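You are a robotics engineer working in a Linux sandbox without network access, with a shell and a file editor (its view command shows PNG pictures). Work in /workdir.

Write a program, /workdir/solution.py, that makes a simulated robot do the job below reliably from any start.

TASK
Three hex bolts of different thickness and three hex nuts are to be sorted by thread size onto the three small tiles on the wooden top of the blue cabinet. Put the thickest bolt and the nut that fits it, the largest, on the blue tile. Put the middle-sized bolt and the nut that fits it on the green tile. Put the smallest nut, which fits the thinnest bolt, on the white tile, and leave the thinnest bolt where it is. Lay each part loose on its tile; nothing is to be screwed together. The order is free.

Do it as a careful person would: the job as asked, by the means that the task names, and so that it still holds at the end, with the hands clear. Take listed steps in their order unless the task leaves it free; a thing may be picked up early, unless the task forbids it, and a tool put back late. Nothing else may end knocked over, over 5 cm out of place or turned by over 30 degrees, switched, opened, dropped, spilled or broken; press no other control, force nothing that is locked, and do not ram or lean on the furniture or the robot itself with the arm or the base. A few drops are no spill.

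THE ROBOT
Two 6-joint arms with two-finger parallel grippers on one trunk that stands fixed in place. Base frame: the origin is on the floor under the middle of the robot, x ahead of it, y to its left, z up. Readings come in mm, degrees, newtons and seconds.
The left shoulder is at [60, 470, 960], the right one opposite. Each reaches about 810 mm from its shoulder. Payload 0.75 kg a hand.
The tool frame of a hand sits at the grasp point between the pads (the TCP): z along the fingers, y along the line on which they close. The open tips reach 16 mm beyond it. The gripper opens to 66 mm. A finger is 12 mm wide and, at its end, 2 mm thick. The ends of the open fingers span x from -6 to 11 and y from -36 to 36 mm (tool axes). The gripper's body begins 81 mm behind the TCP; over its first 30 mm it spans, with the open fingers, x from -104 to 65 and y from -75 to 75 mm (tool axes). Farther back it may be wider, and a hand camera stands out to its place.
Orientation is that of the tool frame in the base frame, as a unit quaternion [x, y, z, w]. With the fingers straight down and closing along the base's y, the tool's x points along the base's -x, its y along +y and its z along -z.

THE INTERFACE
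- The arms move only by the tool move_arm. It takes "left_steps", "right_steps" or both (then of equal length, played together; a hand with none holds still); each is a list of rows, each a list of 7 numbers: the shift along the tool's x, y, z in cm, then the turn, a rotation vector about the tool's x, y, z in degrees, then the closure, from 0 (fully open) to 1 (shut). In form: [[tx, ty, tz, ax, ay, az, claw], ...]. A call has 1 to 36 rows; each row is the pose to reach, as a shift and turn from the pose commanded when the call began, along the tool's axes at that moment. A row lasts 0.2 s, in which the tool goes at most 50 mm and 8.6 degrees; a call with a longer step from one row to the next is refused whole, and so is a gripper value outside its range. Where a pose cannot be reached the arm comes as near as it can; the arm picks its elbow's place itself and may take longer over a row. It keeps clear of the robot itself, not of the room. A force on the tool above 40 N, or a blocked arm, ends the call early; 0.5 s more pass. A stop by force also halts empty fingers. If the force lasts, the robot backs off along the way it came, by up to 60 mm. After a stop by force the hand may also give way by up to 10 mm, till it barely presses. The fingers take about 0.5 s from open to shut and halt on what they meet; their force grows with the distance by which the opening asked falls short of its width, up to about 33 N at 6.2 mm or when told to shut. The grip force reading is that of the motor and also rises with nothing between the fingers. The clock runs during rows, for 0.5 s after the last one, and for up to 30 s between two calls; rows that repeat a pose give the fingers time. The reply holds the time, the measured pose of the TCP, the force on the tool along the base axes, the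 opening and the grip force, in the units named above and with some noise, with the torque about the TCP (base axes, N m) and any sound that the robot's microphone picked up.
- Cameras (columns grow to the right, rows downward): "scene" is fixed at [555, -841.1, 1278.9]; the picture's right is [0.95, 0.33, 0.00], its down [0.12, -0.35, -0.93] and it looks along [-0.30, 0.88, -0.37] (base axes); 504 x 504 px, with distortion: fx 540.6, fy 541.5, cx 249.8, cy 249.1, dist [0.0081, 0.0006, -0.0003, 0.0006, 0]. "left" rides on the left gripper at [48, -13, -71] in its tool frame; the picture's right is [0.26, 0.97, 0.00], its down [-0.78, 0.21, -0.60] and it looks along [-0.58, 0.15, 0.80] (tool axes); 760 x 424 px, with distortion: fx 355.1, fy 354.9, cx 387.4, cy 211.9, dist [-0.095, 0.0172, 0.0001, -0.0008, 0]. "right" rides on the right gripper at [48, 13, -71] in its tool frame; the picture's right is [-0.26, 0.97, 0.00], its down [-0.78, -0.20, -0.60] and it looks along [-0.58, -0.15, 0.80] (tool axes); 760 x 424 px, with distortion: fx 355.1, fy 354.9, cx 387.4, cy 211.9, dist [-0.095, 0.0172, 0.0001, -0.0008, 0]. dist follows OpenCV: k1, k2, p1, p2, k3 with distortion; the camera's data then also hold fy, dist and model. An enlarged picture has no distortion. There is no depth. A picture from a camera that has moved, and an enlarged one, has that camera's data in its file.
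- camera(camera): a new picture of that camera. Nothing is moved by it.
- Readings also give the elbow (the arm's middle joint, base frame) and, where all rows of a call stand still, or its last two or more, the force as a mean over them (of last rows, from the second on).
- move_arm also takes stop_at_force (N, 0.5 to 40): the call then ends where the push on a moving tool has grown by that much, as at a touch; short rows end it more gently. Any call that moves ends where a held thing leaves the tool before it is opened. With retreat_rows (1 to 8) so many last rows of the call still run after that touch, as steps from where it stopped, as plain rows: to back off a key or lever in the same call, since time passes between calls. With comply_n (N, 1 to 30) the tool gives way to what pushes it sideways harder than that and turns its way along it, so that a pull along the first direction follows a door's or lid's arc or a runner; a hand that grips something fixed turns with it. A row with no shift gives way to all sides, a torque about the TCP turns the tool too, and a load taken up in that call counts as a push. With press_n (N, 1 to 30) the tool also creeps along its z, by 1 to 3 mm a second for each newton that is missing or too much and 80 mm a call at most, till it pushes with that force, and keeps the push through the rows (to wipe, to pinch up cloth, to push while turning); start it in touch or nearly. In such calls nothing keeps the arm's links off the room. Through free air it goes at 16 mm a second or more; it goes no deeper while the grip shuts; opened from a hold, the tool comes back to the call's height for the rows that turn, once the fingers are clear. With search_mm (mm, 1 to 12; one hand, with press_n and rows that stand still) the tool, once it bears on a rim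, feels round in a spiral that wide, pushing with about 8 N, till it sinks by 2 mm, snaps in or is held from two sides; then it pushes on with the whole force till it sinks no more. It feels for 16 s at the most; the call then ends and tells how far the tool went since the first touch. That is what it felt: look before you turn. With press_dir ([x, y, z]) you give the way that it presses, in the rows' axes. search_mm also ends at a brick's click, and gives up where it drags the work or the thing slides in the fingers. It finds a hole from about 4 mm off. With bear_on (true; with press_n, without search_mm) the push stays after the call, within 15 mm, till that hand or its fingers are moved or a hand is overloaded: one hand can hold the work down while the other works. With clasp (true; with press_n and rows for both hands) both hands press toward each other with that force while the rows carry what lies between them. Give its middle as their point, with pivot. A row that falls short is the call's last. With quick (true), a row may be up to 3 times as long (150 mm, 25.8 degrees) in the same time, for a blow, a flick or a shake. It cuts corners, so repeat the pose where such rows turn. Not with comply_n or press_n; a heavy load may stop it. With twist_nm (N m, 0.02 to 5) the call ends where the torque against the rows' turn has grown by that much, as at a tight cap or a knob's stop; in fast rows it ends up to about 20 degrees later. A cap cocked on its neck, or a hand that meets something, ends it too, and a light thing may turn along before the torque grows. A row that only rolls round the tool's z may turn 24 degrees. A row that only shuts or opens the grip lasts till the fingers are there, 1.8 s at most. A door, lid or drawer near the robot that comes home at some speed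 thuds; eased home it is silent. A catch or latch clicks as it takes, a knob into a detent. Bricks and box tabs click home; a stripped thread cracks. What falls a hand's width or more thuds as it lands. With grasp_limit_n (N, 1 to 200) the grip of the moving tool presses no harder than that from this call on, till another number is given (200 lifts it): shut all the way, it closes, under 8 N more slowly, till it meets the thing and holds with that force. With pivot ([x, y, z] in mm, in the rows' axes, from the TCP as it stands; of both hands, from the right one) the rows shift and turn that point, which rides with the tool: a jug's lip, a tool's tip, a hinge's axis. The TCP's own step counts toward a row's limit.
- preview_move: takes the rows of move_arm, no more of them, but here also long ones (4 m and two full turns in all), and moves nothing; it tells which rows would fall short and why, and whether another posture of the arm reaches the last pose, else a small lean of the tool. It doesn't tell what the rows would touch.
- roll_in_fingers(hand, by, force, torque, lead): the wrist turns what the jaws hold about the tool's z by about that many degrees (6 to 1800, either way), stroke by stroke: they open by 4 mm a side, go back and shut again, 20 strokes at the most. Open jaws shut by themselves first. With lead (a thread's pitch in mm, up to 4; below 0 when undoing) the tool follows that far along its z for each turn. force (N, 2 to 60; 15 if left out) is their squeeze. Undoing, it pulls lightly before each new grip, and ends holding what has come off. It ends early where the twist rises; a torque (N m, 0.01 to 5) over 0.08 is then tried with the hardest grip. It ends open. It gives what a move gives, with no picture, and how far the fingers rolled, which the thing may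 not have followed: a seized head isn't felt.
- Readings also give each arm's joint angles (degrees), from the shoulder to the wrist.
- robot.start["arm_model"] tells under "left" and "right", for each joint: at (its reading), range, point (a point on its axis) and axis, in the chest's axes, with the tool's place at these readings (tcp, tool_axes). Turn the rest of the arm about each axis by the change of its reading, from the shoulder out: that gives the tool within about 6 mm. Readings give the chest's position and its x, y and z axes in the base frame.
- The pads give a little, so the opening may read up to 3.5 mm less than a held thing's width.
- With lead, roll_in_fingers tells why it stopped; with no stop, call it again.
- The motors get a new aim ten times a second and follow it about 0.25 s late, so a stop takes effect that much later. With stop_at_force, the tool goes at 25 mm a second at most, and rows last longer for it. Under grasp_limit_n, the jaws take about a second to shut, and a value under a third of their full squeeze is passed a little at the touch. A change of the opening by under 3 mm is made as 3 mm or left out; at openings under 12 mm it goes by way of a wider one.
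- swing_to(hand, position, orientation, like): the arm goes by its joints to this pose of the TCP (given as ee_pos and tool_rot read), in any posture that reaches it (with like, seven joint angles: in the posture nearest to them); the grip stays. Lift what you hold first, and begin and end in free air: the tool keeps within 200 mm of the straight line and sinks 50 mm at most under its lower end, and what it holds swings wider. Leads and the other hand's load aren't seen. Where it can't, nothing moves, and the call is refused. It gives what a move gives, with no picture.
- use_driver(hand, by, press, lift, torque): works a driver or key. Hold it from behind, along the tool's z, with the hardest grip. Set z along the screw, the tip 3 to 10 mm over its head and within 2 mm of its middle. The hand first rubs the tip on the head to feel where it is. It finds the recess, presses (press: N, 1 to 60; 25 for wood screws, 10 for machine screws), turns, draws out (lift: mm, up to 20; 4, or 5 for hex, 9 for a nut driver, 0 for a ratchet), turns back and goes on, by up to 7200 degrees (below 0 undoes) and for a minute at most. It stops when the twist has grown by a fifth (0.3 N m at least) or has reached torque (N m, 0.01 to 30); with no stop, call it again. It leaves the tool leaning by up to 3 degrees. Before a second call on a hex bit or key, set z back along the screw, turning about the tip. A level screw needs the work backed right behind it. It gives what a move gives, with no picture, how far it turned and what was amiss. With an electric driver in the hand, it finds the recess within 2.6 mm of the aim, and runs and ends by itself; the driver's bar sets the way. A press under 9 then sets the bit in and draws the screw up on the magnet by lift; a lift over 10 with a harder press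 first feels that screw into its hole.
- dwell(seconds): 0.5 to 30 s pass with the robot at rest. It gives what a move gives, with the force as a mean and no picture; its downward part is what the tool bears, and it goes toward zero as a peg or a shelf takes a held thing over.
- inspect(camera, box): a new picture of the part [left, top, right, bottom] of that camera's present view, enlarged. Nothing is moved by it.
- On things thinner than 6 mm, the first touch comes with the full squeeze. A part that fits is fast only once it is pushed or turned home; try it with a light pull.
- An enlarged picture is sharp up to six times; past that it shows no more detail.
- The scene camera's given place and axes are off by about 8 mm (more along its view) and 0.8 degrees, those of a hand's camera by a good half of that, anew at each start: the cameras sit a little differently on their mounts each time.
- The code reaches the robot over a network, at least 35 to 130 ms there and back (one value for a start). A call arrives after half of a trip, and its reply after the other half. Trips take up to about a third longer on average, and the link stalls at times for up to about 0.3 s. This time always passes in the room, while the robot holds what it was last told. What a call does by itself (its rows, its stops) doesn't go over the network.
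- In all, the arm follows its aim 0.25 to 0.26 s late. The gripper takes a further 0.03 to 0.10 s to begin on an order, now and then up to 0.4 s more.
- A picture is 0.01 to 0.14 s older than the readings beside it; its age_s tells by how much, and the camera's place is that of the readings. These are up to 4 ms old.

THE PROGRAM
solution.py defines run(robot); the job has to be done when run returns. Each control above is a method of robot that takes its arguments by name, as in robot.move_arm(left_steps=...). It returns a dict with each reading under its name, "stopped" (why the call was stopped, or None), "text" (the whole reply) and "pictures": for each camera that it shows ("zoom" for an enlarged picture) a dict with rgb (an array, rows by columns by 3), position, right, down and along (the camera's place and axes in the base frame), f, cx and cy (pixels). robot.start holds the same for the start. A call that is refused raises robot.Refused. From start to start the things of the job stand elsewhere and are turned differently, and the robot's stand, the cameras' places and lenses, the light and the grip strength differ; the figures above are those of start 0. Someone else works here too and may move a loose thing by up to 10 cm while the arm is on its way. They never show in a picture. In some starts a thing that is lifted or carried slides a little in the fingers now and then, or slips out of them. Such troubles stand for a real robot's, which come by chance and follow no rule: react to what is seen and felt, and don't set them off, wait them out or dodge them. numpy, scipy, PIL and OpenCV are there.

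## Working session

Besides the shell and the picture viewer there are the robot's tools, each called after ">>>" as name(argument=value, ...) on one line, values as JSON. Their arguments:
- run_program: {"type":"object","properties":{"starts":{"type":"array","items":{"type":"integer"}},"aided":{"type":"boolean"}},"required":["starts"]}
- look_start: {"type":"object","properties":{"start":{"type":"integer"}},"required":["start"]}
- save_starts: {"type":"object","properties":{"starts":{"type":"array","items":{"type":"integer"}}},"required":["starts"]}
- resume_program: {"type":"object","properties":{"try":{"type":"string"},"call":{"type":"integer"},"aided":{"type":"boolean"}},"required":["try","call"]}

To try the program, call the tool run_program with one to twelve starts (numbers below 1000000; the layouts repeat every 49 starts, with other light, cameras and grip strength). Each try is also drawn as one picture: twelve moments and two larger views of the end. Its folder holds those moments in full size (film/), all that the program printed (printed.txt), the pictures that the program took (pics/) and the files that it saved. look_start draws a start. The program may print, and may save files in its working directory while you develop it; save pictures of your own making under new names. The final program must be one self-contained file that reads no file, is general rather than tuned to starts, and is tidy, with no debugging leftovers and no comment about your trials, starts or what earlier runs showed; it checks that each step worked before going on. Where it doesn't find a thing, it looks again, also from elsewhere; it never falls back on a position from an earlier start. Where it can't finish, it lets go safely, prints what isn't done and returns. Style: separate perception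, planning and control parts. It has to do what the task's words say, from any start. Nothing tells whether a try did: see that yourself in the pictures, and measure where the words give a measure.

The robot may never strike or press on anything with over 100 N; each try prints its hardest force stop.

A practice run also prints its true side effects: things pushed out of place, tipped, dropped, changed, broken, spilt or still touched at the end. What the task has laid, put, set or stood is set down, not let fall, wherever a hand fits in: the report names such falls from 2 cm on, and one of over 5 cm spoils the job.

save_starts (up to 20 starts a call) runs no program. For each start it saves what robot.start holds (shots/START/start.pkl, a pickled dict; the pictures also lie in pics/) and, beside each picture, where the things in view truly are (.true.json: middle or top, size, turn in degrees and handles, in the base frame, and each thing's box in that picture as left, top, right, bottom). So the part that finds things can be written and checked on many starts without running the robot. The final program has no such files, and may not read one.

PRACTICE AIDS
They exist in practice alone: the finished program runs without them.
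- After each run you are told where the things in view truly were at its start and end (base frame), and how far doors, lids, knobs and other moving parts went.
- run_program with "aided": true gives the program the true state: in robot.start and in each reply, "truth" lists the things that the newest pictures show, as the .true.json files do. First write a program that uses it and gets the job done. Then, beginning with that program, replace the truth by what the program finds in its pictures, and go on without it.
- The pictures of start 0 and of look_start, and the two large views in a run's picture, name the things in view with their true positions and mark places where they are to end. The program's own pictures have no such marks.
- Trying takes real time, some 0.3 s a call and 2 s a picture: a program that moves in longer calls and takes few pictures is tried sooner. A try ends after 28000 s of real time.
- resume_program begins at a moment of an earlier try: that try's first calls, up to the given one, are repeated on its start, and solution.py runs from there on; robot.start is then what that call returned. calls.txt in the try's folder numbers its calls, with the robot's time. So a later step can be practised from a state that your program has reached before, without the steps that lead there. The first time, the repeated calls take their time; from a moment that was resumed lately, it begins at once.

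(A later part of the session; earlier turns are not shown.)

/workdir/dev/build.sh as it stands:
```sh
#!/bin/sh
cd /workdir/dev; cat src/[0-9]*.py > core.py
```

```bash
cd /workdir; grep -v "zoom" runs/013_start654/trace.txt | cut -c1-200 | sed -n '/^149/,/^235/p'
```

```text
149  266.7 touch [-0.6  0.0  0.9] F [5.7 3.8 2.1] fric 7.2 origin [ -6.1   1.1 -12.5] tilt [ 0.9 -1.0]
150  266.7 sight 81 b8 -> b8 0.83 d [ 0.0  0.1 -0.2] yaw 0 tilt [0.2 0.2]
151  268.8 grip 0 w 6.7 tip [ 392.9 -154.4  876.6] F [0.2 0.8 0.1]
152  270.6       mv r [ 392.9 -154.4  913.5] err [ 0.6 -0.4 -2.7] F [-0.7 -1.7 -9.9] w 6.7
153  274.4       mv r [ 512.1 -239.1  910.5] err [-2.7  2.1 -3.7] F [-10.2  -4.5   0.3] w 6.7
154  274.4 tile 82 green (array([-0.7, -4.7,  0.0]), -2)
155  275.9       mv r [ 511.4 -244.1  893.5] err [-0.3  1.2  0.8] F [21.3 11.9  1.0] w 6.7
156  277.1       mv r [ 511.4 -244.1  891.5] err [ 0.2 -0.3  3.1] F [12.8  7.1 -0.3] w 6.7
157  278.3       mv r [ 511.4 -244.1  889.5] err [0.0 0.1 1.2] F [9.1 4.1 5.3] w 6.7
158  279.5       mv r [ 511.4 -244.1  887.5] err [0.6 0.3 0.8] F [3.4 0.8 6.0] w 6.7
159  280.6       mv r [ 511.4 -244.1  885.5] err [-0.5 -0.1 -0.3] F [6.1 1.9 6.2] w 6.7
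160  281.8       mv r [ 511.4 -244.1  883.5] err [0.3 0.7 0.8] F [-11.6  -5.9   0.9] w 6.7
161  283.0       mv r [ 511.4 -244.1  881.5] err [1.3 1.2 2.5] F [10.1  4.1 11.9] w 6.7
162  284.0 touch [1.1 1.2 0.5] F [-6.7 -2.1 -3.6] fric 7.2 origin [ -6.4   0.6 -12.4] tilt [ 1.0 -1.1]
163  286.4 grip 22 w 21.6 tip [ 512.0 -242.3  884.4] F [8.3 4.4 3.1]
164  288.0       mv r [ 512.0 -242.3  909.4] err [ 0.2 -0.3  0.4] F [-2.3 -0.9 -9.2] w 21.6
165  292.4       mv r [ 235.5 -574.4 1082.4] err [-0.5  0.3 -0.7] F [10.1 -4.6  6.9] w 21.6
167  293.2 full 83 level 875 {'green': array([ 502.0, -244.0]), 'white': array([408.0, -72.0]), 'blue': array([469.0,  84.0])}
190  293.2 CHART b6:0.61[424 -75 883] b8:0.71[ 514 -244  883] b10:0.68[450  98 883] n6:0.82[271 -32 875] n8:0.76[ 285 -232  875] n10:0.84[496  68 883] missing []
190  293.2 PLAN n8 right | pick [ 285.0 -232.0  875.0] facing 35 lean 0 roll 0 open 33 cost 0.1 | drop [ 457.0 -244.0  883.0] facing 14 lean 0 roll 0 open 27 cost 0.6 green total 0.7
191  344.0       mv r [ 251.9 -255.4  970.5] err [-0.3  1.7  4.0] F [0.7 1.2 7.1] w 65.7
192  344.0 sight 107 n8 -> n8 0.82 d [ 4.4 -4.1  1.7] yaw -2 tilt [-1.0  1.2]
193  346.6       mv r [ 276.2 -237.8  915.5] err [-0.3  1.1  1.6] F [0.9 2.0 7.3] w 44.7
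194  346.6 sight 108 n8 -> n8 0.73 d [-1.4  2.3 -0.2] yaw 0 tilt [-1.3  1.6]
195  348.7       mv r [ 284.6 -232.4  891.5] err [-0.6 -0.3  1.3] F [2.2 1.8 7.0] w 32.8
196  348.7 sight 109 n8 -> n8 0.71 d [-0.3  0.6  0.0] yaw 0 tilt [-0.1  0.1]
197  350.5       mv r [ 284.6 -232.4  880.5] err [ 0.6 -0.4 -0.4] F [2.9 1.3 7.1] w 32.8
198  351.7       mv r [ 284.6 -232.4  878.5] err [-0.4 -0.3 -1.3] F [ 0.4 -1.8  4.5] w 32.8
199  352.8       mv r [ 284.6 -232.4  876.5] err [-0.4 -0.1 -0.3] F [2.6 4.0 5.9] w 32.8
200  354.0       mv r [ 284.6 -232.4  874.5] err [-0.0 -0.4  0.6] F [ 2.5  3.1 11.5] w 32.5
201  355.0 touch [-0.0 -0.5 -0.4] F [1.5 1.0 0.3] fric 7.3 origin [ -4.3  -3.7 -13.9] tilt [ 2.1 -0.1]
202  355.0 sight 110 n8 -> n8 0.79 d [ 0.1  0.4 -0.2] yaw -0 tilt [0.1 0.1]
203  357.0 grip 0 w 13.7 tip [ 284.9 -233.6  875.2] F [ 2.7  1.8 -0.2]
204  358.8       mv r [ 284.9 -233.6  913.5] err [ 0.1 -0.1 -0.1] F [ -1.1  -0.1 -10.2] w 13.7
205  361.8       mv r [ 456.9 -243.8  910.5] err [-2.0 -2.8 -5.8] F [-11.6  -6.5  -0.2] w 13.7
206  361.8 tile 111 green (array([-2.4, -3.5,  0.0]), 0)
207  363.3       mv r [ 454.6 -247.4  893.5] err [ 0.6 -0.6  0.8] F [11.0  7.0  3.5] w 13.7
208  364.5       mv r [ 454.6 -247.4  891.5] err [0.6 0.3 0.6] F [2.3 2.3 4.5] w 13.7
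209  365.6       mv r [ 454.6 -247.4  889.5] err [ 0.6 -0.0  0.5] F [2.8 3.0 6.7] w 13.7
210  366.8       mv r [ 454.6 -247.4  887.5] err [1.1 0.2 0.3] F [2.1 1.3 6.2] w 13.7
211  368.0       mv r [ 454.6 -247.4  885.5] err [ 0.4  0.1 -1.5] F [-4.0 -2.9  2.1] w 13.7
212  369.2       mv r [ 454.6 -247.4  883.5] err [0.8 0.7 0.1] F [14.5  7.9 -0.5] w 13.7
213  370.4       mv r [ 454.6 -247.4  881.5] err [1.6 1.1 2.3] F [16.3  8.7  0.4] w 13.7
214  371.5       mv r [ 454.6 -247.4  879.5] err [1.8 1.0 3.2] F [13.8  7.0 11.1] w 13.7
215  372.5 touch [ 1.9  1.1 -0.8] F [-0.8 -1.3  0.0] fric 7.3 origin [ -4.5  -4.3 -13.6] tilt [ 2.2 -0.1]
216  374.3 grip 26.8 w 26.7 tip [ 456.5 -246.1  882.9] F [-0.4 -1.3 -1.0]
217  375.9       mv r [ 456.5 -246.1  907.9] err [-0.2  0.2 -0.9] F [-1.3 -0.6 -9.3] w 26.7
218  380.0       mv r [ 237.4 -579.3 1081.2] err [ 1.4  0.4 -0.9] F [10.2 -4.7  8.2] w 26.7
220  380.8 full 112 level 875 {'green': array([ 502.0, -244.0]), 'white': array([408.0, -72.0]), 'blue': array([469.0,  84.0])}
240  380.8 CHART b6:0.61[424 -75 883] b8:0.69[ 514 -244  883] b10:0.69[450  98 883] n6:0.82[271 -32 875] n8:0.65[ 459 -243  883] n10:0.84[496  68 883] missing []
240  380.8 PLAN n6 right | pick [271.0 -32.0 875.0] facing 90 lean 0 roll 0 open 30 cost 0.1 | drop [364.0 -68.0 883.0] facing 68 lean 0 roll 0 open 24 cost 0.1 white total 0.2
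241  427.6       mv r [271.3 -72.2 970.5] err [0.2 3.4 2.3] F [2.3 4.8 6.6] w 65.7
242  427.6 sight 133 n6 -> n6 0.81 d [5.4 0.2 0.3] yaw -2 tilt [-0.6 -0.8]
243  430.0       mv r [270.7 -42.2 915.5] err [ 1.1  0.2 -1.0] F [ -7.1 -16.4  -1.9] w 41.8
244  430.0 sight 134 n6 -> n6 0.84 d [-1.2  0.2  1.3] yaw -1 tilt [-1.6  0.0]
245  432.1       mv r [271.1 -32.2 891.5] err [ 0.8  0.0 -0.2] F [1.9 1.7 6.0] w 29.6
246  432.1 sight 135 n6 -> n6 0.72 d [-0.0 -0.1 -0.0] yaw 1 tilt [0.2 0.0]
247  433.9       mv r [271.1 -32.2 880.5] err [-0.7  2.0 -0.0] F [2.2 4.0 6.7] w 29.6
248  435.1       mv r [271.1 -32.2 878.5] err [ 1.7 -0.6 -0.5] F [ 4.0 10.3  2.5] w 29.6
249  436.3       mv r [271.1 -32.2 876.5] err [ 0.4 -0.3 -1.2] F [ 7.0 12.4  3.3] w 29.6
250  437.4       mv r [271.1 -32.2 874.5] err [ 0.3 -0.3  1.0] F [ -7.0 -15.4  -2.3] w 29.6
251  438.6       mv r [271.1 -32.2 872.5] err [ 0.5 -0.2  2.9] F [ 3.5  5.4 13.2] w 29.8
252  439.6 touch [ 0.6 -0.1 -0.1] F [-2.3 -5.2 -2.8] fric 8.2 origin [ -4.9  -2.9 -15.1] tilt [1.9 0.7]
253  439.6 sight 136 n6 -> n6 0.66 d [-0.0  0.0  0.3] yaw -1 tilt [0.5 0.1]
254  441.5 grip 0 w 10.1 tip [271.9 -32.0 875.4] F [-2.8 -4.7 -0.6]
255  443.3       mv r [271.9 -32.0 913.5] err [ 0.2 -0.3 -2.8] F [-1.1 -1.2 -9.3] w 10.1
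256  445.5       mv r [364.4 -68.1 910.5] err [ 3.1 -1.4  0.4] F [-1.9 -1.7  3.9] w 10.1
257  445.5 tile 137 white (array([-0.5, -4.5,  0.0]), -2)
258  447.2       mv r [364.0 -71.1 893.5] err [ 0.2 -0.4 -2.1] F [5.4 6.0 6.0] w 10.1
259  448.4       mv r [364.0 -71.1 891.5] err [-0.4  0.3 -0.3] F [-1.9 -2.5  2.8] w 10.1
260  449.6       mv r [364.0 -71.1 889.5] err [ 0.5  0.1 -0.9] F [-1.2 -0.7  4.0] w 10.1
261  450.7       mv r [364.0 -71.1 887.5] err [0.4 0.8 0.2] F [6.7 8.3 3.2] w 10.1
262  452.0       mv r [364.0 -71.1 885.5] err [0.1 0.5 0.8] F [ 7.9 10.4  4.5] w 10.1
263  453.2       mv r [364.0 -71.1 883.5] err [ 0.4 -0.0 -1.0] F [1.5 1.9 5.9] w 10.1
264  454.4       mv r [364.0 -71.1 881.5] err [0.7 0.6 1.0] F [12.9 16.0  5.4] w 10.1
265  455.6       mv r [364.0 -71.1 879.5] err [1.0 0.5 3.0] F [12.1 14.2 13.8] w 10.1
266  456.5 touch [ 1.1  0.4 -1.1] F [10.6 13.7  2.3] fric 8.2 origin [ -5.7  -3.1 -15.4] tilt [1.9 0.5]
267  458.9 grip 23.6 w 23.9 tip [365.2 -70.5 882.5] F [-1.4 -2.1 -0.3]
268  460.5       mv r [365.2 -70.5 907.5] err [-0.7 -1.1 -0.1] F [-1.7 -1.6 -9.1] w 23.9
269  465.9       mv r [ 236.2 -578.1 1079.4] err [-2.9  0.3  2.2] F [-7.6  5.1 -8.3] w 23.9
271  466.7 full 138 level 875 {'green': array([ 502.0, -244.0]), 'white': array([407.0, -71.0]), 'blue': array([469.0,  84.0])}
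292  466.7 CHART b6:0.61[424 -75 883] b8:0.70[ 514 -244  883] b10:0.68[450  98 883] n6:0.60[367 -69 883] n8:0.65[ 459 -243  883] n10:0.84[496  68 883] missing []
292  466.7 END cpu 282
```

```bash
cd /workdir; cat dev/tstat.py; cd dev; python3 tstat.py 13 | tail -50
```

```text
import glob,re,sys,numpy as np
np.set_printoptions(precision=1,suppress=True,linewidth=200)
num=lambda s:[float(x) for x in re.findall(r'-?\d+\.\d+',s)]
for f in sorted(glob.glob('../runs/*/trace.txt')):
    if int(f.split('/')[2][:3])<int(sys.argv[1]): continue
    L=open(f).read().split('\n'); out=[]
    for i,l in enumerate(L):
        if ' touch ' in l and ' grip ' in ''.join(L[i+1:i+4]) and 'sight' not in L[i+1]:
            j=i-1; seq=[]
            while ' mv ' in L[j] or 'TRUTH' in L[j] or 'text' in L[j]:
                if ' mv ' in L[j]: v=num(L[j]); seq.insert(0,(v[3],v[6],v[9]))
                j-=1
            k=len(seq)-1
            while k>0 and abs(seq[k-1][0]-seq[k][0]-2)<.2: k-=1
            seq=np.array(seq[k:]); v=num(l)
            out.append(f'{v[3]:.0f}/n{len(seq)}/h{seq[-1,1]:.0f}/F{seq[-1,2]:.0f}')
    print(f.split('/')[2],' '.join(out))
013_start255 2/n7/h4/F15 2/n7/h4/F9 0/n7/h2/F12 -0/n7/h2/F10 0/n8/h4/F11
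013_start352 2/n8/h5/F11 5/n7/h6/F12 2/n7/h4/F12 -1/n8/h3/F12 -1/n7/h1/F13
013_start403 0/n7/h2/F13 -0/n7/h1/F13 2/n8/h4/F12 -0/n9/h5/F13 -1/n10/h7/F14
013_start454 1/n6/h1/F10 -1/n9/h5/F14 2/n6/h2/F12 0/n8/h4/F11 -1/n10/h7/F11
013_start504 1/n8/h5/F10 0/n7/h2/F10 1/n7/h3/F10 -0/n8/h3/F13 1/n7/h3/F9
013_start554 -1/n8/h3/F9 1/n8/h5/F12 0/n8/h4/F9 -0/n8/h4/F9 2/n6/h3/F10
013_start604 0/n7/h2/F12 -1/n8/h3/F10 0/n9/h6/F14 0/n10/h8/F4 -1/n8/h3/F13
013_start654 1/n7/h2/F12 1/n9/h6/F10 0/n7/h2/F12 -1/n8/h3/F11 -1/n8/h3/F14
```

```bash
cd /workdir; grep -v "zoom" runs/013_start554/trace.txt | cut -c1-200 | head -40; for r in runs/013*; do echo $r; grep -E "CHART|END|PRINT|text" $r/trace.txt | cut -c1-200; done
```

```text
  0    0.0 fingers 0.99 [6.1 0.6 3.5]
  0    0.0 fingers 0.96 [0.1 0.4 5.5]
  1    2.1       mv r [ 314.8 -162.0 1064.3] err [1.2 0.1 5.8] F [-6.0 -8.6 -8.1] w 65.9
  2    5.4       mv r [ 241.9 -575.0 1095.0] err [-1.7  0.3  1.4] F [-5.9  4.0 -6.8] w 65.9
  4    7.8       mv l [ 274.9   93.9 1063.3] err [-0.5  0.3  7.2] F [ -8.7  14.2 -10.7] w 65.9
  5   11.5       mv l [ 241.9  575.0 1095.0] err [-2.0  0.8  2.2] F [-7.1 -3.7 -8.2] w 65.9
 10   12.3 full 0 level 890 {'blue': array([502.0, 108.0]), 'green': array([ 586.0, -221.0]), 'white': array([529.0, -61.0])}
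 18   12.3 CHART b6:0.80[543 -68 898] b8:0.72[ 416 -118  890] b10:0.63[317  78 890] n6:0.82[349 -68 890] n8:0.84[ 415 -275  890] n10:0.80[340 -34 890] missing []
 18   12.3 PLAN b10 left | pick [317.0  78.0 890.0] facing 26 lean 10 roll 0 open 30 cost 1.2 | drop [501.0 130.0 898.0] facing -68 lean 10 roll 0 open 24 cost 1.0 blue total 2.3
 19   49.8       mv l [267.4  54.4 977.7] err [-0.2  0.1 -0.7] F [ 1.7 -4.8  5.8] w 65.9
 20   49.8 sight 9 b10 -> b10 0.69 d [ 3.4 32.6 -8.1] yaw 0 tilt [-0.5 -0.6]
 20   49.8 PRINT M10 bolt: it lies well off its charted place; looking again.
 21   52.7       mv l [ 267.1   54.7 1001.9] err [-0.6 -0.3 -0.7] F [-0.3  1.5 -9.0] w 65.9
 22   57.1       mv l [ 241.9  575.0 1095.0] err [ 0.2 -1.7  2.2] F [-7.6 -4.5 -8.7] w 65.9
 24   57.8 full 10 level 890 {'blue': array([502.0, 108.0]), 'green': array([ 586.0, -221.0]), 'white': array([529.0, -61.0])}
 32   57.8 CHART b6:0.75[543 -67 898] b8:0.69[ 416 -118  890] b10:0.63[317  78 890] n6:0.82[349 -68 890] n8:0.85[ 415 -275  890] n10:0.80[340 -34 890] missing []
 32   57.8 PLAN n10 left | pick [340.0 -34.0 890.0] facing -71 lean 20 roll 0 open 36 cost 1.0 | drop [502.0 108.0 898.0] facing -39 lean 20 roll 0 open 30 cost 0.0 blue total 1.5
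 33   93.9       mv l [317.8  30.8 967.5] err [ 0.7 -0.5 -1.3] F [ 2.2 -2.4  6.6] w 65.9
 34   93.9 sight 19 n10 -> n10 0.85 d [-5.5 19.3 -4.8] yaw 0 tilt [-0.9 -1.9]
 35   96.0       mv l [332.9 -13.7 926.1] err [ 0.3  0.3 -1.5] F [-8.6 16.2 -1.7] w 48.0
 36   96.0 sight 20 n10 -> n10 0.76 d [-0.1 -0.1  0.5] yaw -0 tilt [ 0.4 -0.1]
 37   98.1       mv l [340.5 -35.5 907.9] err [-0.5  0.5 -1.2] F [-9.8 17.8 -2.6] w 36.0
 38   98.1 sight 21 n10 -> n10 0.79 d [ 0.2  0.1 -0.0] yaw 0 tilt [ 0.0 -0.1]
 39   99.8       mv l [340.5 -35.5 896.9] err [ 0.8 -0.7 -0.1] F [ 2.9 -3.6  6.4] w 36.0
 40  100.9       mv l [340.5 -35.5 894.9] err [ 0.2  0.1 -0.2] F [ 3.0 -3.2  6.2] w 36.0
 41  102.1       mv l [340.5 -35.5 892.9] err [-0.6 -0.7 -1.0] F [-9.5 17.3 -1.2] w 36.0
 42  103.2       mv l [340.5 -35.5 890.9] err [-0.3 -0.9  1.0] F [  7.9 -12.8   6.6] w 36.2
 43  104.4       mv l [340.5 -35.5 888.9] err [-0.3 -0.8  3.1] F [ 0.5 -4.0  7.9] w 36.2
 44  105.5       mv l [340.5 -35.5 886.9] err [-0.1 -0.9  5.0] F [ 3.1 -7.9 14.3] w 36.3
 45  106.5 touch [-0.6 -0.3 -0.0] F [-5.2  8.0 -4.5] fric 6.6 origin [  8.0 -11.3   1.5] tilt [-1.7  0.5]
 46  106.5 sight 22 n10 -> n10 0.91 d [-0.3 -0.1  0.3] yaw -0 tilt [ 0.2 -0.0]
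 47  108.3 grip 0 w 17.4 tip [340.6 -35.9 891.9] F [ 0.1 -0.2 -0.7]
 48  110.1       mv l [340.6 -35.9 928.2] err [-0.2  0.9  1.2] F [-1.1  1.7 -9.2] w 17.4
 49  113.5       mv l [503.8 106.5 926.9] err [ 0.8  2.1 -0.4] F [ 2.2 -2.5  5.7] w 17.4
 50  113.5 tile 23 blue (array([-0.3,  4.5,  0.0]), 0)
 51  115.2       mv l [503.5 111.0 909.9] err [ 0.7  0.0 -0.1] F [ 2.8 -2.7  6.1] w 17.4
 52  116.3       mv l [503.5 111.0 907.9] err [ 0.0 -0.5  0.0] F [ 2.3 -3.1  6.4] w 17.4
 53  117.5       mv l [503.5 111.0 905.9] err [ 0.3  0.0 -0.5] F [ 2.5 -1.1  5.7] w 17.4
 54  118.6       mv l [503.5 111.0 903.9] err [ 0.0  0.3 -0.4] F [ 6.9 -6.0  4.1] w 17.4
 55  119.9       mv l [503.5 111.0 901.9] err [-0.9  0.1 -0.2] F [ 4.7 -3.0  5.5] w 17.4
runs/013_start255
 25   12.7 CHART b6:0.64[477 -86 886] b8:0.64[ 268 -102  878] b10:0.77[283 127 878] n6:0.80[345 -79 878] n8:0.89[ 286 -166  878] n10:0.82[374  48 878] missing []
 69   98.7 CHART b6:0.64[477 -86 886] b8:0.63[ 268 -102  878] b10:0.79[460 130 886] n6:0.80[345 -79 878] n8:0.89[ 286 -166  878] n10:0.83[374  48 878] missing []
113  177.2 CHART b6:0.64[477 -86 886] b8:0.64[ 268 -102  878] b10:0.80[460 130 886] n6:0.80[345 -79 878] n8:0.90[ 286 -166  878] n10:0.84[526 137 886] missing []
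158  256.5 CHART b6:0.64[477 -86 886] b8:0.67[ 461 -263  886] b10:0.80[460 130 886] n6:0.80[345 -79 878] n8:0.90[ 286 -166  878] n10:0.84[526 137 886] missing []
197  327.1 CHART b6:0.68[477 -86 886] b8:0.64[ 461 -263  886] b10:0.81[460 130 886] n6:0.80[345 -79 878] n8:0.79[ 415 -230  886] n10:0.84[526 137 886] missing []
234  409.2 CHART b6:0.69[477 -86 886] b8:0.65[ 461 -263  886] b10:0.80[460 130 886] n6:0.67[434 -67 886] n8:0.77[ 415 -230  886] n10:0.84[526 137 886] missing []
234  409.2 END cpu 214
runs/013_start352
 16   12.4 CHART b6:0.68[469 -60 901] b8:0.70[ 282 -130  893] b10:0.90[359  17 893] n6:0.80[ 329 -115  893] n8:0.77[ 311 -193  893] n10:0.77[307 -35 893] missing []
 53   83.7 CHART b6:0.69[468 -60 901] b8:0.71[ 282 -130  893] b10:0.75[484 121 901] n6:0.80[ 329 -115  893] n8:0.77[ 311 -193  893] n10:0.77[307 -35 893] missing []
 91  151.4 CHART b6:0.68[468 -60 901] b8:0.71[ 282 -130  893] b10:0.76[484 121 901] n6:0.80[ 329 -115  893] n8:0.77[ 311 -193  893] n10:0.82[513  56 901] missing []
130  221.5 CHART b6:0.69[468 -60 901] b8:0.60[ 473 -225  901] b10:0.75[484 121 901] n6:0.80[ 329 -115  893] n8:0.77[ 311 -193  893] n10:0.82[513  56 901] missing []
167  286.3 CHART b6:0.69[469 -60 901] b8:0.61[ 473 -225  901] b10:0.76[484 121 901] n6:0.80[ 329 -115  893] n8:0.79[ 453 -162  901] n10:0.82[513  56 901] missing []
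204  351.8 CHART b6:0.68[469 -60 901] b8:0.62[ 473 -225  901] b10:0.77[484 121 901] n6:0.96[419 -58 901] n8:0.78[ 453 -162  901] n10:0.82[513  56 901] missing []
204  351.8 END cpu 148
runs/013_start403
 15   12.6 CHART b6:0.69[487  62 894] b8:0.74[308  20 886] b10:0.69[336 281 886] n6:0.81[305  55 886] n8:0.81[328 -25 886] n10:0.90[386 191 886] missing []
 50   84.4 CHART b6:0.71[487  62 894] b8:0.74[308  20 886] b10:0.78[471 298 894] n6:0.81[305  55 886] n8:0.81[328 -25 886] n10:0.90[386 191 886] missing []
 84  153.3 CHART b6:0.72[487  62 894] b8:0.74[308  20 886] b10:0.79[471 298 894] n6:0.81[305  55 886] n8:0.81[328 -25 886] n10:0.83[528 306 894] missing []
120  226.3 CHART b6:0.72[487  62 894] b8:0.79[ 496 -121  894] b10:0.78[471 298 894] n6:0.81[305  55 886] n8:0.81[328 -25 886] n10:0.82[528 306 894] missing []
157  300.3 CHART b6:0.73[487  62 894] b8:0.76[ 496 -121  894] b10:0.79[471 298 894] n6:0.81[305  55 886] n8:0.97[523 -61 894] n10:0.82[528 306 894] missing []
195  376.0 CHART b6:0.68[487  62 894] b8:0.77[ 496 -121  894] b10:0.78[471 298 894] n6:0.88[454  64 894] n8:0.97[523 -61 894] n10:0.82[528 306 894] missing []
195  376.0 END cpu 165
runs/013_start454
 20   12.8 CHART b6:0.91[450 112 900] b8:0.90[324  -5 892] b10:0.66[384 243 892] n6:0.88[370  21 892] n8:0.90[288 -96 892] n10:0.89[377 194 892] missing []
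 56   80.0 CHART b6:0.91[450 112 900] b8:0.90[324  -5 892] b10:0.79[517 237 900] n6:0.88[370  21 892] n8:0.89[288 -96 892] n10:0.87[377 194 892] missing []
 95  146.2 CHART b6:0.91[450 112 900] b8:0.90[324  -5 892] b10:0.80[517 237 900] n6:0.87[370  21 892] n8:0.90[288 -96 892] n10:0.89[574 244 900] missing []
131  217.1 CHART b6:0.91[450 112 900] b8:0.75[493 -89 900] b10:0.82[517 237 900] n6:0.91[370  21 892] n8:0.89[288 -96 892] n10:0.91[574 244 900] missing []
171  288.3 CHART b6:0.91[450 112 900] b8:0.75[493 -89 900] b10:0.82[517 237 900] n6:0.91[370  21 892] n8:0.83[467 -37 900] n10:0.91[574 244 900] missing []
210  360.1 CHART b6:0.90[450 112 900] b8:0.75[493 -89 900] b10:0.76[517 237 900] n6:0.77[489  92 900] n8:0.82[467 -37 900] n10:0.90[574 244 900] missing []
210  360.1 END cpu 169
runs/013_start504
 16   12.6 CHART b6:0.71[513 -45 900] b8:0.61[393 -93 892] b10:0.86[346 131 892] n6:0.88[403 -50 892] n8:0.82[ 356 -126  892] n10:0.83[325  10 892] missing []
 52   80.6 CHART b6:0.72[513 -45 900] b8:0.60[393 -93 892] b10:0.69[534 154 900] n6:0.88[403 -50 892] n8:0.82[ 356 -126  892] n10:0.83[325  10 892] missing []
 87  145.7 CHART b6:0.71[513 -45 900] b8:0.61[393 -93 892] b10:0.69[534 154 900] n6:0.88[403 -50 892] n8:0.82[ 356 -126  892] n10:0.88[573 117 900] missing []
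123  212.0 CHART b6:0.71[513 -45 900] b8:0.76[ 496 -211  900] b10:0.69[534 154 900] n6:0.88[403 -50 892] n8:0.82[ 356 -126  892] n10:0.88[573 117 900] missing []
176  278.4 CHART b6:0.74[513 -45 900] b8:0.77[ 496 -211  900] b10:0.69[534 154 900] n6:0.88[403 -50 892] n8:0.82[ 452 -223  900] n10:0.88[573 117 900] missing []
213  357.5 CHART b6:0.74[513 -45 900] b8:0.77[ 496 -211  900] b10:0.68[534 154 900] n6:0.78[484 -84 900] n8:0.81[ 452 -223  900] n10:0.89[573 117 900] missing []
213  357.5 END cpu 156
runs/013_start554
 18   12.3 CHART b6:0.80[543 -68 898] b8:0.72[ 416 -118  890] b10:0.63[317  78 890] n6:0.82[349 -68 890] n8:0.84[ 415 -275  890] n10:0.80[340 -34 890] missing []
 20   49.8 PRINT M10 bolt: it lies well off its charted place; looking again.
 32   57.8 CHART b6:0.75[543 -67 898] b8:0.69[ 416 -118  890] b10:0.63[317  78 890] n6:0.82[349 -68 890] n8:0.85[ 415 -275  890] n10:0.80[340 -34 890] missing []
 73  133.1 CHART b6:0.75[543 -67 898] b8:0.67[ 416 -118  890] b10:0.62[317  78 890] n6:0.82[349 -68 890] n8:0.85[ 415 -275  890] n10:0.83[501 111 898] missing []
119  210.0 CHART b6:0.80[543 -68 898] b8:0.60[ 579 -239  898] b10:0.62[317  78 890] n6:0.82[349 -68 890] n8:0.84[ 415 -275  890] n10:0.82[501 111 898] missing []
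158  279.0 CHART b6:0.80[543 -68 898] b8:0.60[ 579 -239  898] b10:0.62[317  78 890] n6:0.82[349 -68 890] n8:0.74[ 604 -183  898] n10:0.82[501 111 898] missing []
197  350.4 CHART b6:0.80[543 -68 898] b8:0.60[ 579 -239  898] b10:0.62[317  78 890] n6:0.70[487 -56 898] n8:0.74[ 604 -183  898] n10:0.82[501 111 898] missing []
234  426.2 CHART b6:0.79[543 -68 898] b8:0.60[ 579 -239  898] b10:0.62[497 151 898] n6:0.70[487 -56 898] n8:0.73[ 604 -183  898] n10:0.82[501 111 898] missing []
234  426.2 END cpu 207
runs/013_start604
 18   10.4 CHART b6:0.74[527 203 907] b8:0.72[299 154 899] b10:0.76[290 344 899] n6:0.78[302 206 899] n8:0.91[324  -9 899] n10:0.89[405 266 899] missing []
 57   82.3 CHART b6:0.74[527 203 907] b8:0.71[299 154 899] b10:0.63[499 371 907] n6:0.78[302 206 899] n8:0.91[324  -9 899] n10:0.89[405 266 899] missing []
116  151.7 CHART b6:0.75[527 203 907] b8:0.70[299 154 899] b10:0.48[499 371 907] n6:0.78[302 206 899] n8:0.91[324  -9 899] n10:0.67[541 375 907] missing []
171  235.7 CHART b6:0.74[527 203 907] b8:0.76[475  30 907] b10:0.46[499 371 907] n6:0.78[302 206 899] n8:0.91[324  -9 899] n10:0.68[541 375 907] missing []
228  323.9 CHART b6:0.74[527 203 907] b8:0.76[475  30 907] b10:0.48[499 371 907] n6:0.79[302 206 899] n8:0.84[491 -32 907] n10:0.67[541 375 907] missing []
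283  406.9 CHART b6:0.75[527 203 907] b8:0.77[475  30 907] b10:0.46[499 371 907] n6:0.65[514 157 907] n8:0.84[491 -32 907] n10:0.67[541 375 907] missing []
283  406.9 END cpu 203
runs/013_start654
 30   11.9 CHART b6:0.65[424 -75 883] b8:0.89[ 394 -155  875] b10:0.75[268 106 875] n6:0.82[271 -32 875] n8:0.76[ 285 -232  875] n10:0.83[259  27 875] missing []
 82  106.6 CHART b6:0.64[424 -75 883] b8:0.89[ 394 -155  875] b10:0.68[450  98 883] n6:0.82[271 -32 875] n8:0.76[ 285 -232  875] n10:0.83[259  27 875] missing []
136  201.9 CHART b6:0.61[424 -75 883] b8:0.89[ 394 -155  875] b10:0.70[450  98 883] n6:0.82[271 -32 875] n8:0.76[ 285 -232  875] n10:0.83[496  68 883] missing []
190  293.2 CHART b6:0.61[424 -75 883] b8:0.71[ 514 -244  883] b10:0.68[450  98 883] n6:0.82[271 -32 875] n8:0.76[ 285 -232  875] n10:0.84[496  68 883] missing []
240  380.8 CHART b6:0.61[424 -75 883] b8:0.69[ 514 -244  883] b10:0.69[450  98 883] n6:0.82[271 -32 875] n8:0.65[ 459 -243  883] n10:0.84[496  68 883] missing []
292  466.7 CHART b6:0.61[424 -75 883] b8:0.70[ 514 -244  883] b10:0.68[450  98 883] n6:0.60[367 -69 883] n8:0.65[ 459 -243  883] n10:0.84[496  68 883] missing []
292  466.7 END cpu 282
```

```bash
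cd /workdir/dev; cat inject.py; echo ------; cat inject2.py; ls ../runs
```

```text
# ---------------------------------------------------------------- dev fault injection
_I={'n':0,'slip':None}
_att=Sorter.attempt
def _attempt(s,chart,name,colour):
    _I['n']+=1; n=_I['n']; p=chart.parts[name]; _I['slip']=None
    if n==1: p.pose[:3,3]+=[25,55,0]; _log('INJECT part 60')
    if n==2: p.pose[:3,3]+=[-12,-18,0]; _log('INJECT part 22')
    if n==3: chart.tiles[colour].pose[:3,3]+=[-50,60,0]; _log('INJECT tile 80')
    if n==4: _I['slip']=.5; _log('INJECT slip')
    if n==5: _I['slip']=.85; _log('INJECT slip')
    if n==6: _I['slip']=.72; _log('INJECT slip')
    if n==7: chart.tiles[colour].pose[:3,3]+=[22,-22,0]; _log('INJECT tile 31')
    return _att(s,chart,name,colour)
Sorter.attempt=_attempt
_carry=Hand.carry_to
def _carry_to(h,stance,height):
    f,_I['slip']=_I['slip'],None
    if not f: return _carry(h,stance,height)
    _carry(h,replace(stance,place=h.source.place+f*(stance.place-h.source.place)),height)
    h.arm.grip(30); h.arm.grip(0); raise Setback('injected slip')
Hand.carry_to=_carry_to
_tr=Planner.transfers
def _transfers(s,tile,failed):
    if _I['n'] in (8,9): _log('INJECT relay'); return []
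    return _tr(s,tile,failed)
Planner.transfers=_transfers
------


# ---------------------------------------------------------------- dev fault injection
_I={'n':0,'stop':0}
_att=Sorter.attempt
def _attempt(s,chart,name,colour):
    _I['n']+=1; n=_I['n']; p=chart.parts[name]
    if n<=5:
        size={10:8,8:10,6:8}[name[1]]
        p.model=[m for m in MODELS if m.name==(name[0],size) and m.usual][0]; _log('INJECT size',name,size)
    r=_att(s,chart,name,colour)
    return r
Sorter.attempt=_attempt
_del=Hand.deliver
def _deliver(h,t,height):
    _I['stop']={6:2,7:4}.get(_I['n'],0); return _del(h,t,height)
Hand.deliver=_deliver
_ga=_Rec.__getattr__
def _getattr(s,n):
    g=_ga(s,n)
    def f(**k):
        if n=='move_arm' and _I['stop']:
            if _I['stop']==1:
                o=g(stop_at_force=.5,**k); _I['stop']=0 if o['stopped'] else 1; return o
            _I['stop']-=1
        return g(**k)
    return f
_Rec.__getattr__=_getattr
002_start1
003_start0
003_start2
003_start6
004_start0
004_start14
004_start16
004_start4
004_start8
005_start4
006_start0
006_start14
006_start16
006_start8
007_start1
007_start2
007_start3
007_start5
007_start6
007_start7
008_start10
008_start11
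008_start13
008_start9
009_start12
009_start15
009_start17
010_start12
010_start18
010_start19
011_start1030
011_start105
011_start155
011_start20092
011_start490003
011_start55
011_start735004
011_start980005
012_start205
012_start255
013_start255
013_start352
013_start403
013_start454
013_start504
013_start554
013_start604
013_start654
```

```bash
cd /workdir/dev; ./build.sh; cat core.py wrap.py inject.py > ../solution.py; cd ..; python3 -B -c "import solution"
```

```text
(no output)
```

>>> run_program(starts=[686,747,802,852], aided=true)

```text
start 686: the program ran to its end; ended at 10017 s after 3636 calls; force stops 0; side effects: none; picture: runs/014_start686/film.png
truly, at the start (base frame, mm): size ten hex bolt middle [321.0, 62.0, 896.0], turned -56.0 degrees; wall tile middle [455.0, 53.0, 892.0], turned 56.0 degrees; size ten hex nut middle [398.0, -94.0, 892.0], turned -95.0 degrees; size eight hex bolt middle [317.0, -184.0, 894.0], turned -118.0 degrees; wall tile middle [489.0, -270.0, 892.0], turned -157.0 degrees; size eight hex nut middle [290.0, -300.0, 891.0], turned -10.0 degrees; size six hex nut middle [352.0, -148.0, 891.0], turned 151.0 degrees; wall tile middle [524.0, -126.0, 892.0], turned -174.0 degrees; tiling case right catch middle [389.0, 236.0, 986.0], turned to 0.0 degrees (shut 0.0, open 100.0); size six hex bolt middle [509.0, -128.0, 901.0], turned 96.0 degrees; top blue drawer middle [448.0, -27.0, 741.0], slid to 0.0 (shut 0.0, open 425.0); spray bottle middle [700.0, 73.0, 1023.0], turned -90.0 degrees
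truly, at the end (base frame, mm): size ten hex bolt middle [321.0, 62.0, 896.0], turned -56.0 degrees; wall tile middle [455.0, 53.0, 892.0], turned 56.0 degrees; size ten hex nut middle [398.0, -94.0, 892.0], turned -95.0 degrees; size eight hex bolt middle [317.0, -184.0, 894.0], turned -118.0 degrees; wall tile middle [489.0, -270.0, 892.0], turned -157.0 degrees; size eight hex nut middle [290.0, -300.0, 891.0], turned -10.0 degrees; size six hex nut middle [352.0, -148.0, 891.0], turned 151.0 degrees; wall tile middle [524.0, -126.0, 892.0], turned -174.0 degrees; tiling case left catch middle [371.0, 491.0, 986.0], turned to 0.0 degrees (shut 0.0, open 100.0); tiling case lid middle [528.0, 379.0, 1007.0], turned to -0.0 degrees (shut 0.0, open 100.0); tiling case right catch middle [389.0, 236.0, 986.0], turned to 0.0 degrees (shut 0.0, open 100.0); tiling case middle [506.0, 372.0, 933.0], turned -86.0 degrees
truly, parts that move: tiling case right catch turns from 0 (shut) to 100 (open) degrees: 0 at the start, 0 to 0 on the way, 0 at the end; top blue drawer slides from 0 (shut) to 425 (open) mm: 0 at the start, 0 to 0 on the way, 0 at the end; tiling case lid turns from 0 (shut) to 100 (open) degrees: -0 at the start, -0 to -0 on the way, -0 at the end; tiling case left catch turns from 0 (shut) to 100 (open) degrees: 0 at the start, 0 to 0 on the way, 0 at the end; spray bottle trigger turns from 0 (shut) to 20 (open) degrees: -0 at the start, -0 to -0 on the way, -0 at the end
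l off its charted place; looking again.
M10 bolt: the hand's camera does not see it there; looking again.
M10 nut: it lies well off its charted place; looking again.
M8 nut: the hand's camera does not see it there; looking again.
M6 nut: it lies well off its charted place; looking again.
M10 bolt: it lies well off its charted place; looking again.
M8 bolt: the hand's camera does not see it there; looking again.
M8 bolt: the hand's camera does not see it there; looking again.
M10 nut: it lies well off its charted place; looking again.
M8 nut: it lies well off its charted place; looking again.
M6 nut: the hand's camera does not see it there; looking again.
M10 nut: the hand's camera does not see it there; looking again.
M8 nut: the hand's camera does not see it there; looking again.
M6 nut: the hand's camera does not see it there; looking again.
M10 bolt: the hand's camera does not see it there; looking again.
M10 nut: it lies well off its charted place; looking again.
M8 nut: the hand's camera does not see it there; looking again.
M6 nut: the hand's camera does not see it there; looking again.
M10 nut: it lies well off its charted place; looking again.
M8 nut: it lies well off its charted place; looking again.
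M6 nut: it lies well off its charted place; looking again.
M10 nut: it lies well off its charted place; looking again.
M8 nut: it lies well off its charted place; looking again.
M6 nut: it lies well off its charted place; looking again.
M10 nut: it lies well off its charted place; looking again.
M8 nut: the hand's camera does not see it there; looking again.
M6 nut: the hand's camera does not see it there; looking again.
M10 bolt: it lies well off its charted place; looking again.
M8 bolt: the hand's camera does not see it there; looking again.
M8 bolt: the hand's camera does not see it there; looking again.
M8 bolt: the hand's camera does not see it there; looking again.
M10 bolt: the hand's camera does not see it there; looking again.
M10 bolt: the hand's camera does not see it there; looking again.
M8 bolt: the hand's camera does not see it there; looking again.
M10 bolt: the hand's camera does not see it there; looking again.
M8 bolt: the hand's camera does not see it there; looking again.
Not done: the M10 bolt is not seen on the blue tile.
Not done: the M10 nut is not seen on the blue tile.
Not done: the M8 bolt is not seen on the green tile.
Not done: the M8 nut is not seen on the green tile.
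Not done: the M6 nut is not seen on the white tile.

start 747: the program ran to its end; ended at 719 s after 399 calls; force stops 0; side effects: none; picture: runs/014_start747/film.png
truly, at the start (base frame, mm): size ten hex bolt middle [345.0, 167.0, 896.0], turned 169.0 degrees; wall tile middle [556.0, 194.0, 892.0], turned 13.0 degrees; size ten hex nut middle [437.0, 84.0, 892.0], turned -82.0 degrees; size eight hex bolt middle [386.0, -56.0, 894.0], turned 147.0 degrees; wall tile middle [480.0, -202.0, 892.0], turned 165.0 degrees; size eight hex nut middle [366.0, -190.0, 891.0], turned -88.0 degrees; size six hex nut middle [340.0, -12.0, 891.0], turned 35.0 degrees; wall tile middle [565.0, 26.0, 892.0], turned -135.0 degrees; tiling case right catch middle [405.0, 362.0, 986.0], turned to 0.0 degrees (shut 0.0, open 100.0); size six hex bolt middle [555.0, 15.0, 901.0], turned 135.0 degrees; top blue drawer middle [498.0, -77.0, 741.0], slid to 0.0 (shut 0.0, open 425.0); spray bottle middle [716.0, 200.0, 1023.0], turned -90.0 degrees; tiling case lid middle [544.0, 505.0, 1007.0], turned to -0.0 degrees (shut 0.0, open 100.0); tiling case middle [522.0, 498.0, 933.0], turned -86.0 degrees
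truly, at the end (base frame, mm): size ten hex bolt middle [518.0, 194.0, 909.0], turned -159.0 degrees; wall tile middle [556.0, 196.0, 892.0], turned 13.0 degrees; size ten hex nut middle [535.0, 191.0, 900.0], turned -32.0 degrees; size eight hex bolt middle [470.0, -199.0, 902.0], turned 0.0 degrees; wall tile middle [480.0, -202.0, 892.0], turned 165.0 degrees; size eight hex nut middle [415.0, -195.0, 899.0], turned -118.0 degrees; size six hex nut middle [558.0, 32.0, 899.0], turned 50.0 degrees; wall tile middle [565.0, 26.0, 892.0], turned -135.0 degrees; tiling case left catch middle [387.0, 617.0, 986.0], turned to 0.0 degrees (shut 0.0, open 100.0); tiling case right catch middle [405.0, 362.0, 986.0], turned to 0.0 degrees (shut 0.0, open 100.0); tiling case lid middle [544.0, 505.0, 1007.0], turned to -0.0 degrees (shut 0.0, open 100.0); tiling case middle [522.0, 498.0, 933.0], turned -86.0 degrees
truly, parts that move: tiling case right catch turns from 0 (shut) to 100 (open) degrees: 0 at the start, 0 to 0 on the way, 0 at the end; top blue drawer slides from 0 (shut) to 425 (open) mm: 0 at the start, 0 to 0 on the way, 0 at the end; tiling case lid turns from 0 (shut) to 100 (open) degrees: -0 at the start, -0 to -0 on the way, -0 at the end; middle blue drawer slides from 0 (shut) to 425 (open) mm: 0 at the start, 0 to 0 on the way, 0 at the end; spray bottle trigger turns from 0 (shut) to 20 (open) degrees: -0 at the start, -0 to -0 on the way, -0 at the end; tiling case left catch turns from 0 (shut) to 100 (open) degrees: 0 at the start, 0 to 0 on the way, 0 at the end
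M10 bolt: the hand's camera does not see it there; looking again.
M8 bolt: the green tile is not where it was; looking again.
M8 nut: injected slip; looking again.
M6 nut: injected slip; looking again.
M10 bolt: injected slip; looking again.
Not done: the M10 bolt is not seen on the blue tile.

start 802: the program ran to its end; ended at 1029 s after 427 calls; force stops 0; side effects: none; picture: runs/014_start802/film.png
truly, at the start (base frame, mm): size ten hex bolt middle [286.0, 218.0, 896.0], turned -8.0 degrees; wall tile middle [410.0, 172.0, 892.0], turned 16.0 degrees; size ten hex nut middle [318.0, 43.0, 892.0], turned -142.0 degrees; size eight hex bolt middle [257.0, -66.0, 894.0], turned 133.0 degrees; wall tile middle [470.0, -134.0, 892.0], turned -67.0 degrees; size eight hex nut middle [371.0, -108.0, 891.0], turned 70.0 degrees; size six hex nut middle [271.0, -15.0, 891.0], turned 81.0 degrees; wall tile middle [456.0, 24.0, 892.0], turned 20.0 degrees; tiling case right catch middle [389.0, 377.0, 986.0], turned to 0.0 degrees (shut 0.0, open 100.0); size six hex bolt middle [470.0, 29.0, 901.0], turned -70.0 degrees; spray bottle middle [700.0, 215.0, 1023.0], turned -90.0 degrees; top blue drawer middle [448.0, -27.0, 741.0], slid to 0.0 (shut 0.0, open 425.0); tiling case lid middle [528.0, 520.0, 1007.0], turned to -0.0 degrees (shut 0.0, open 100.0); tiling case middle [506.0, 513.0, 933.0], turned -86.0 degrees
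truly, at the end (base frame, mm): size ten hex bolt middle [381.0, 190.0, 904.0], turned 6.0 degrees; wall tile middle [410.0, 172.0, 892.0], turned 16.0 degrees; size ten hex nut middle [407.0, 172.0, 900.0], turned -133.0 degrees; size eight hex bolt middle [479.0, -156.0, 902.0], turned 93.0 degrees; wall tile middle [470.0, -134.0, 892.0], turned -68.0 degrees; size eight hex nut middle [449.0, -95.0, 899.0], turned 116.0 degrees; size six hex nut middle [415.0, -8.0, 899.0], turned 70.0 degrees; wall tile middle [456.0, 24.0, 892.0], turned 20.0 degrees; tiling case right catch middle [389.0, 377.0, 986.0], turned to 0.0 degrees (shut 0.0, open 100.0); tiling case lid middle [528.0, 520.0, 1007.0], turned to -0.0 degrees (shut 0.0, open 100.0); tiling case middle [506.0, 513.0, 933.0], turned -86.0 degrees
truly, parts that move: tiling case right catch turns from 0 (shut) to 100 (open) degrees: 0 at the start, 0 to 0 on the way, 0 at the end; top blue drawer slides from 0 (shut) to 425 (open) mm: 0 at the start, 0 to 0 on the way, 0 at the end; tiling case lid turns from 0 (shut) to 100 (open) degrees: -0 at the start, -0 to -0 on the way, -0 at the end; middle blue drawer slides from 0 (shut) to 425 (open) mm: 0 at the start, 0 to 0 on the way, 0 at the end
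M10 bolt: it lies well off its charted place; looking again.
M10 nut: it lies well off its charted place; looking again.
M8 bolt: the green tile is not where it was; looking again.
M8 nut: injected slip; looking again.
M6 nut: injected slip; looking again.
M10 bolt: injected slip; looking again.

start 852: the program ran to its end; ended at 761 s after 439 calls; force stops 0; side effects: none; picture: runs/014_start852/film.png
truly, at the start (base frame, mm): size ten hex bolt middle [324.0, 322.0, 896.0], turned 142.0 degrees; wall tile middle [472.0, 307.0, 892.0], turned -17.0 degrees; size ten hex nut middle [420.0, 205.0, 892.0], turned -139.0 degrees; size eight hex bolt middle [333.0, 83.0, 894.0], turned 58.0 degrees; wall tile middle [576.0, 16.0, 892.0], turned -176.0 degrees; size eight hex nut middle [406.0, -23.0, 891.0], turned 138.0 degrees; size six hex nut middle [368.0, 136.0, 891.0], turned 26.0 degrees; wall tile middle [553.0, 167.0, 892.0], turned -172.0 degrees; tiling case right catch middle [439.0, 518.0, 986.0], turned to 0.0 degrees (shut 0.0, open 100.0); size six hex bolt middle [538.0, 165.0, 901.0], turned 98.0 degrees; spray bottle middle [750.0, 357.0, 1023.0], turned -90.0 degrees
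truly, at the end (base frame, mm): size ten hex bolt middle [440.0, 296.0, 904.0], turned 158.0 degrees; wall tile middle [472.0, 307.0, 892.0], turned -17.0 degrees; size ten hex nut middle [438.0, 318.0, 900.0], turned -106.0 degrees; size eight hex bolt middle [542.0, 12.0, 902.0], turned 42.0 degrees; wall tile middle [576.0, 16.0, 892.0], turned -176.0 degrees; size eight hex nut middle [599.0, 25.0, 902.0], turned -26.0 degrees; size six hex nut middle [490.0, 149.0, 901.0], turned 91.0 degrees; wall tile middle [553.0, 167.0, 892.0], turned -172.0 degrees; tiling case right catch middle [439.0, 518.0, 986.0], turned to 0.0 degrees (shut 0.0, open 100.0); tiling case lid middle [578.0, 661.0, 1007.0], turned to -0.0 degrees (shut 0.0, open 100.0); tiling case middle [556.0, 654.0, 933.0], turned -86.0 degrees
truly, parts that move: tiling case right catch turns from 0 (shut) to 100 (open) degrees: 0 at the start, 0 to 0 on the way, 0 at the end; tiling case lid turns from 0 (shut) to 100 (open) degrees: -0 at the start, -0 to -0 on the way, -0 at the end; top blue drawer slides from 0 (shut) to 425 (open) mm: 0 at the start, 0 to 0 on the way, 0 at the end; middle blue drawer slides from 0 (shut) to 425 (open) mm: 0 at the start, 0 to 0 on the way, 0 at the end
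M10 bolt: it lies well off its charted place; looking again.
M8 bolt: it lies well off its charted place; looking again.
M8 nut: injected slip; looking again.
M6 nut: injected slip; looking again.
M10 bolt: injected slip; looking again.
```

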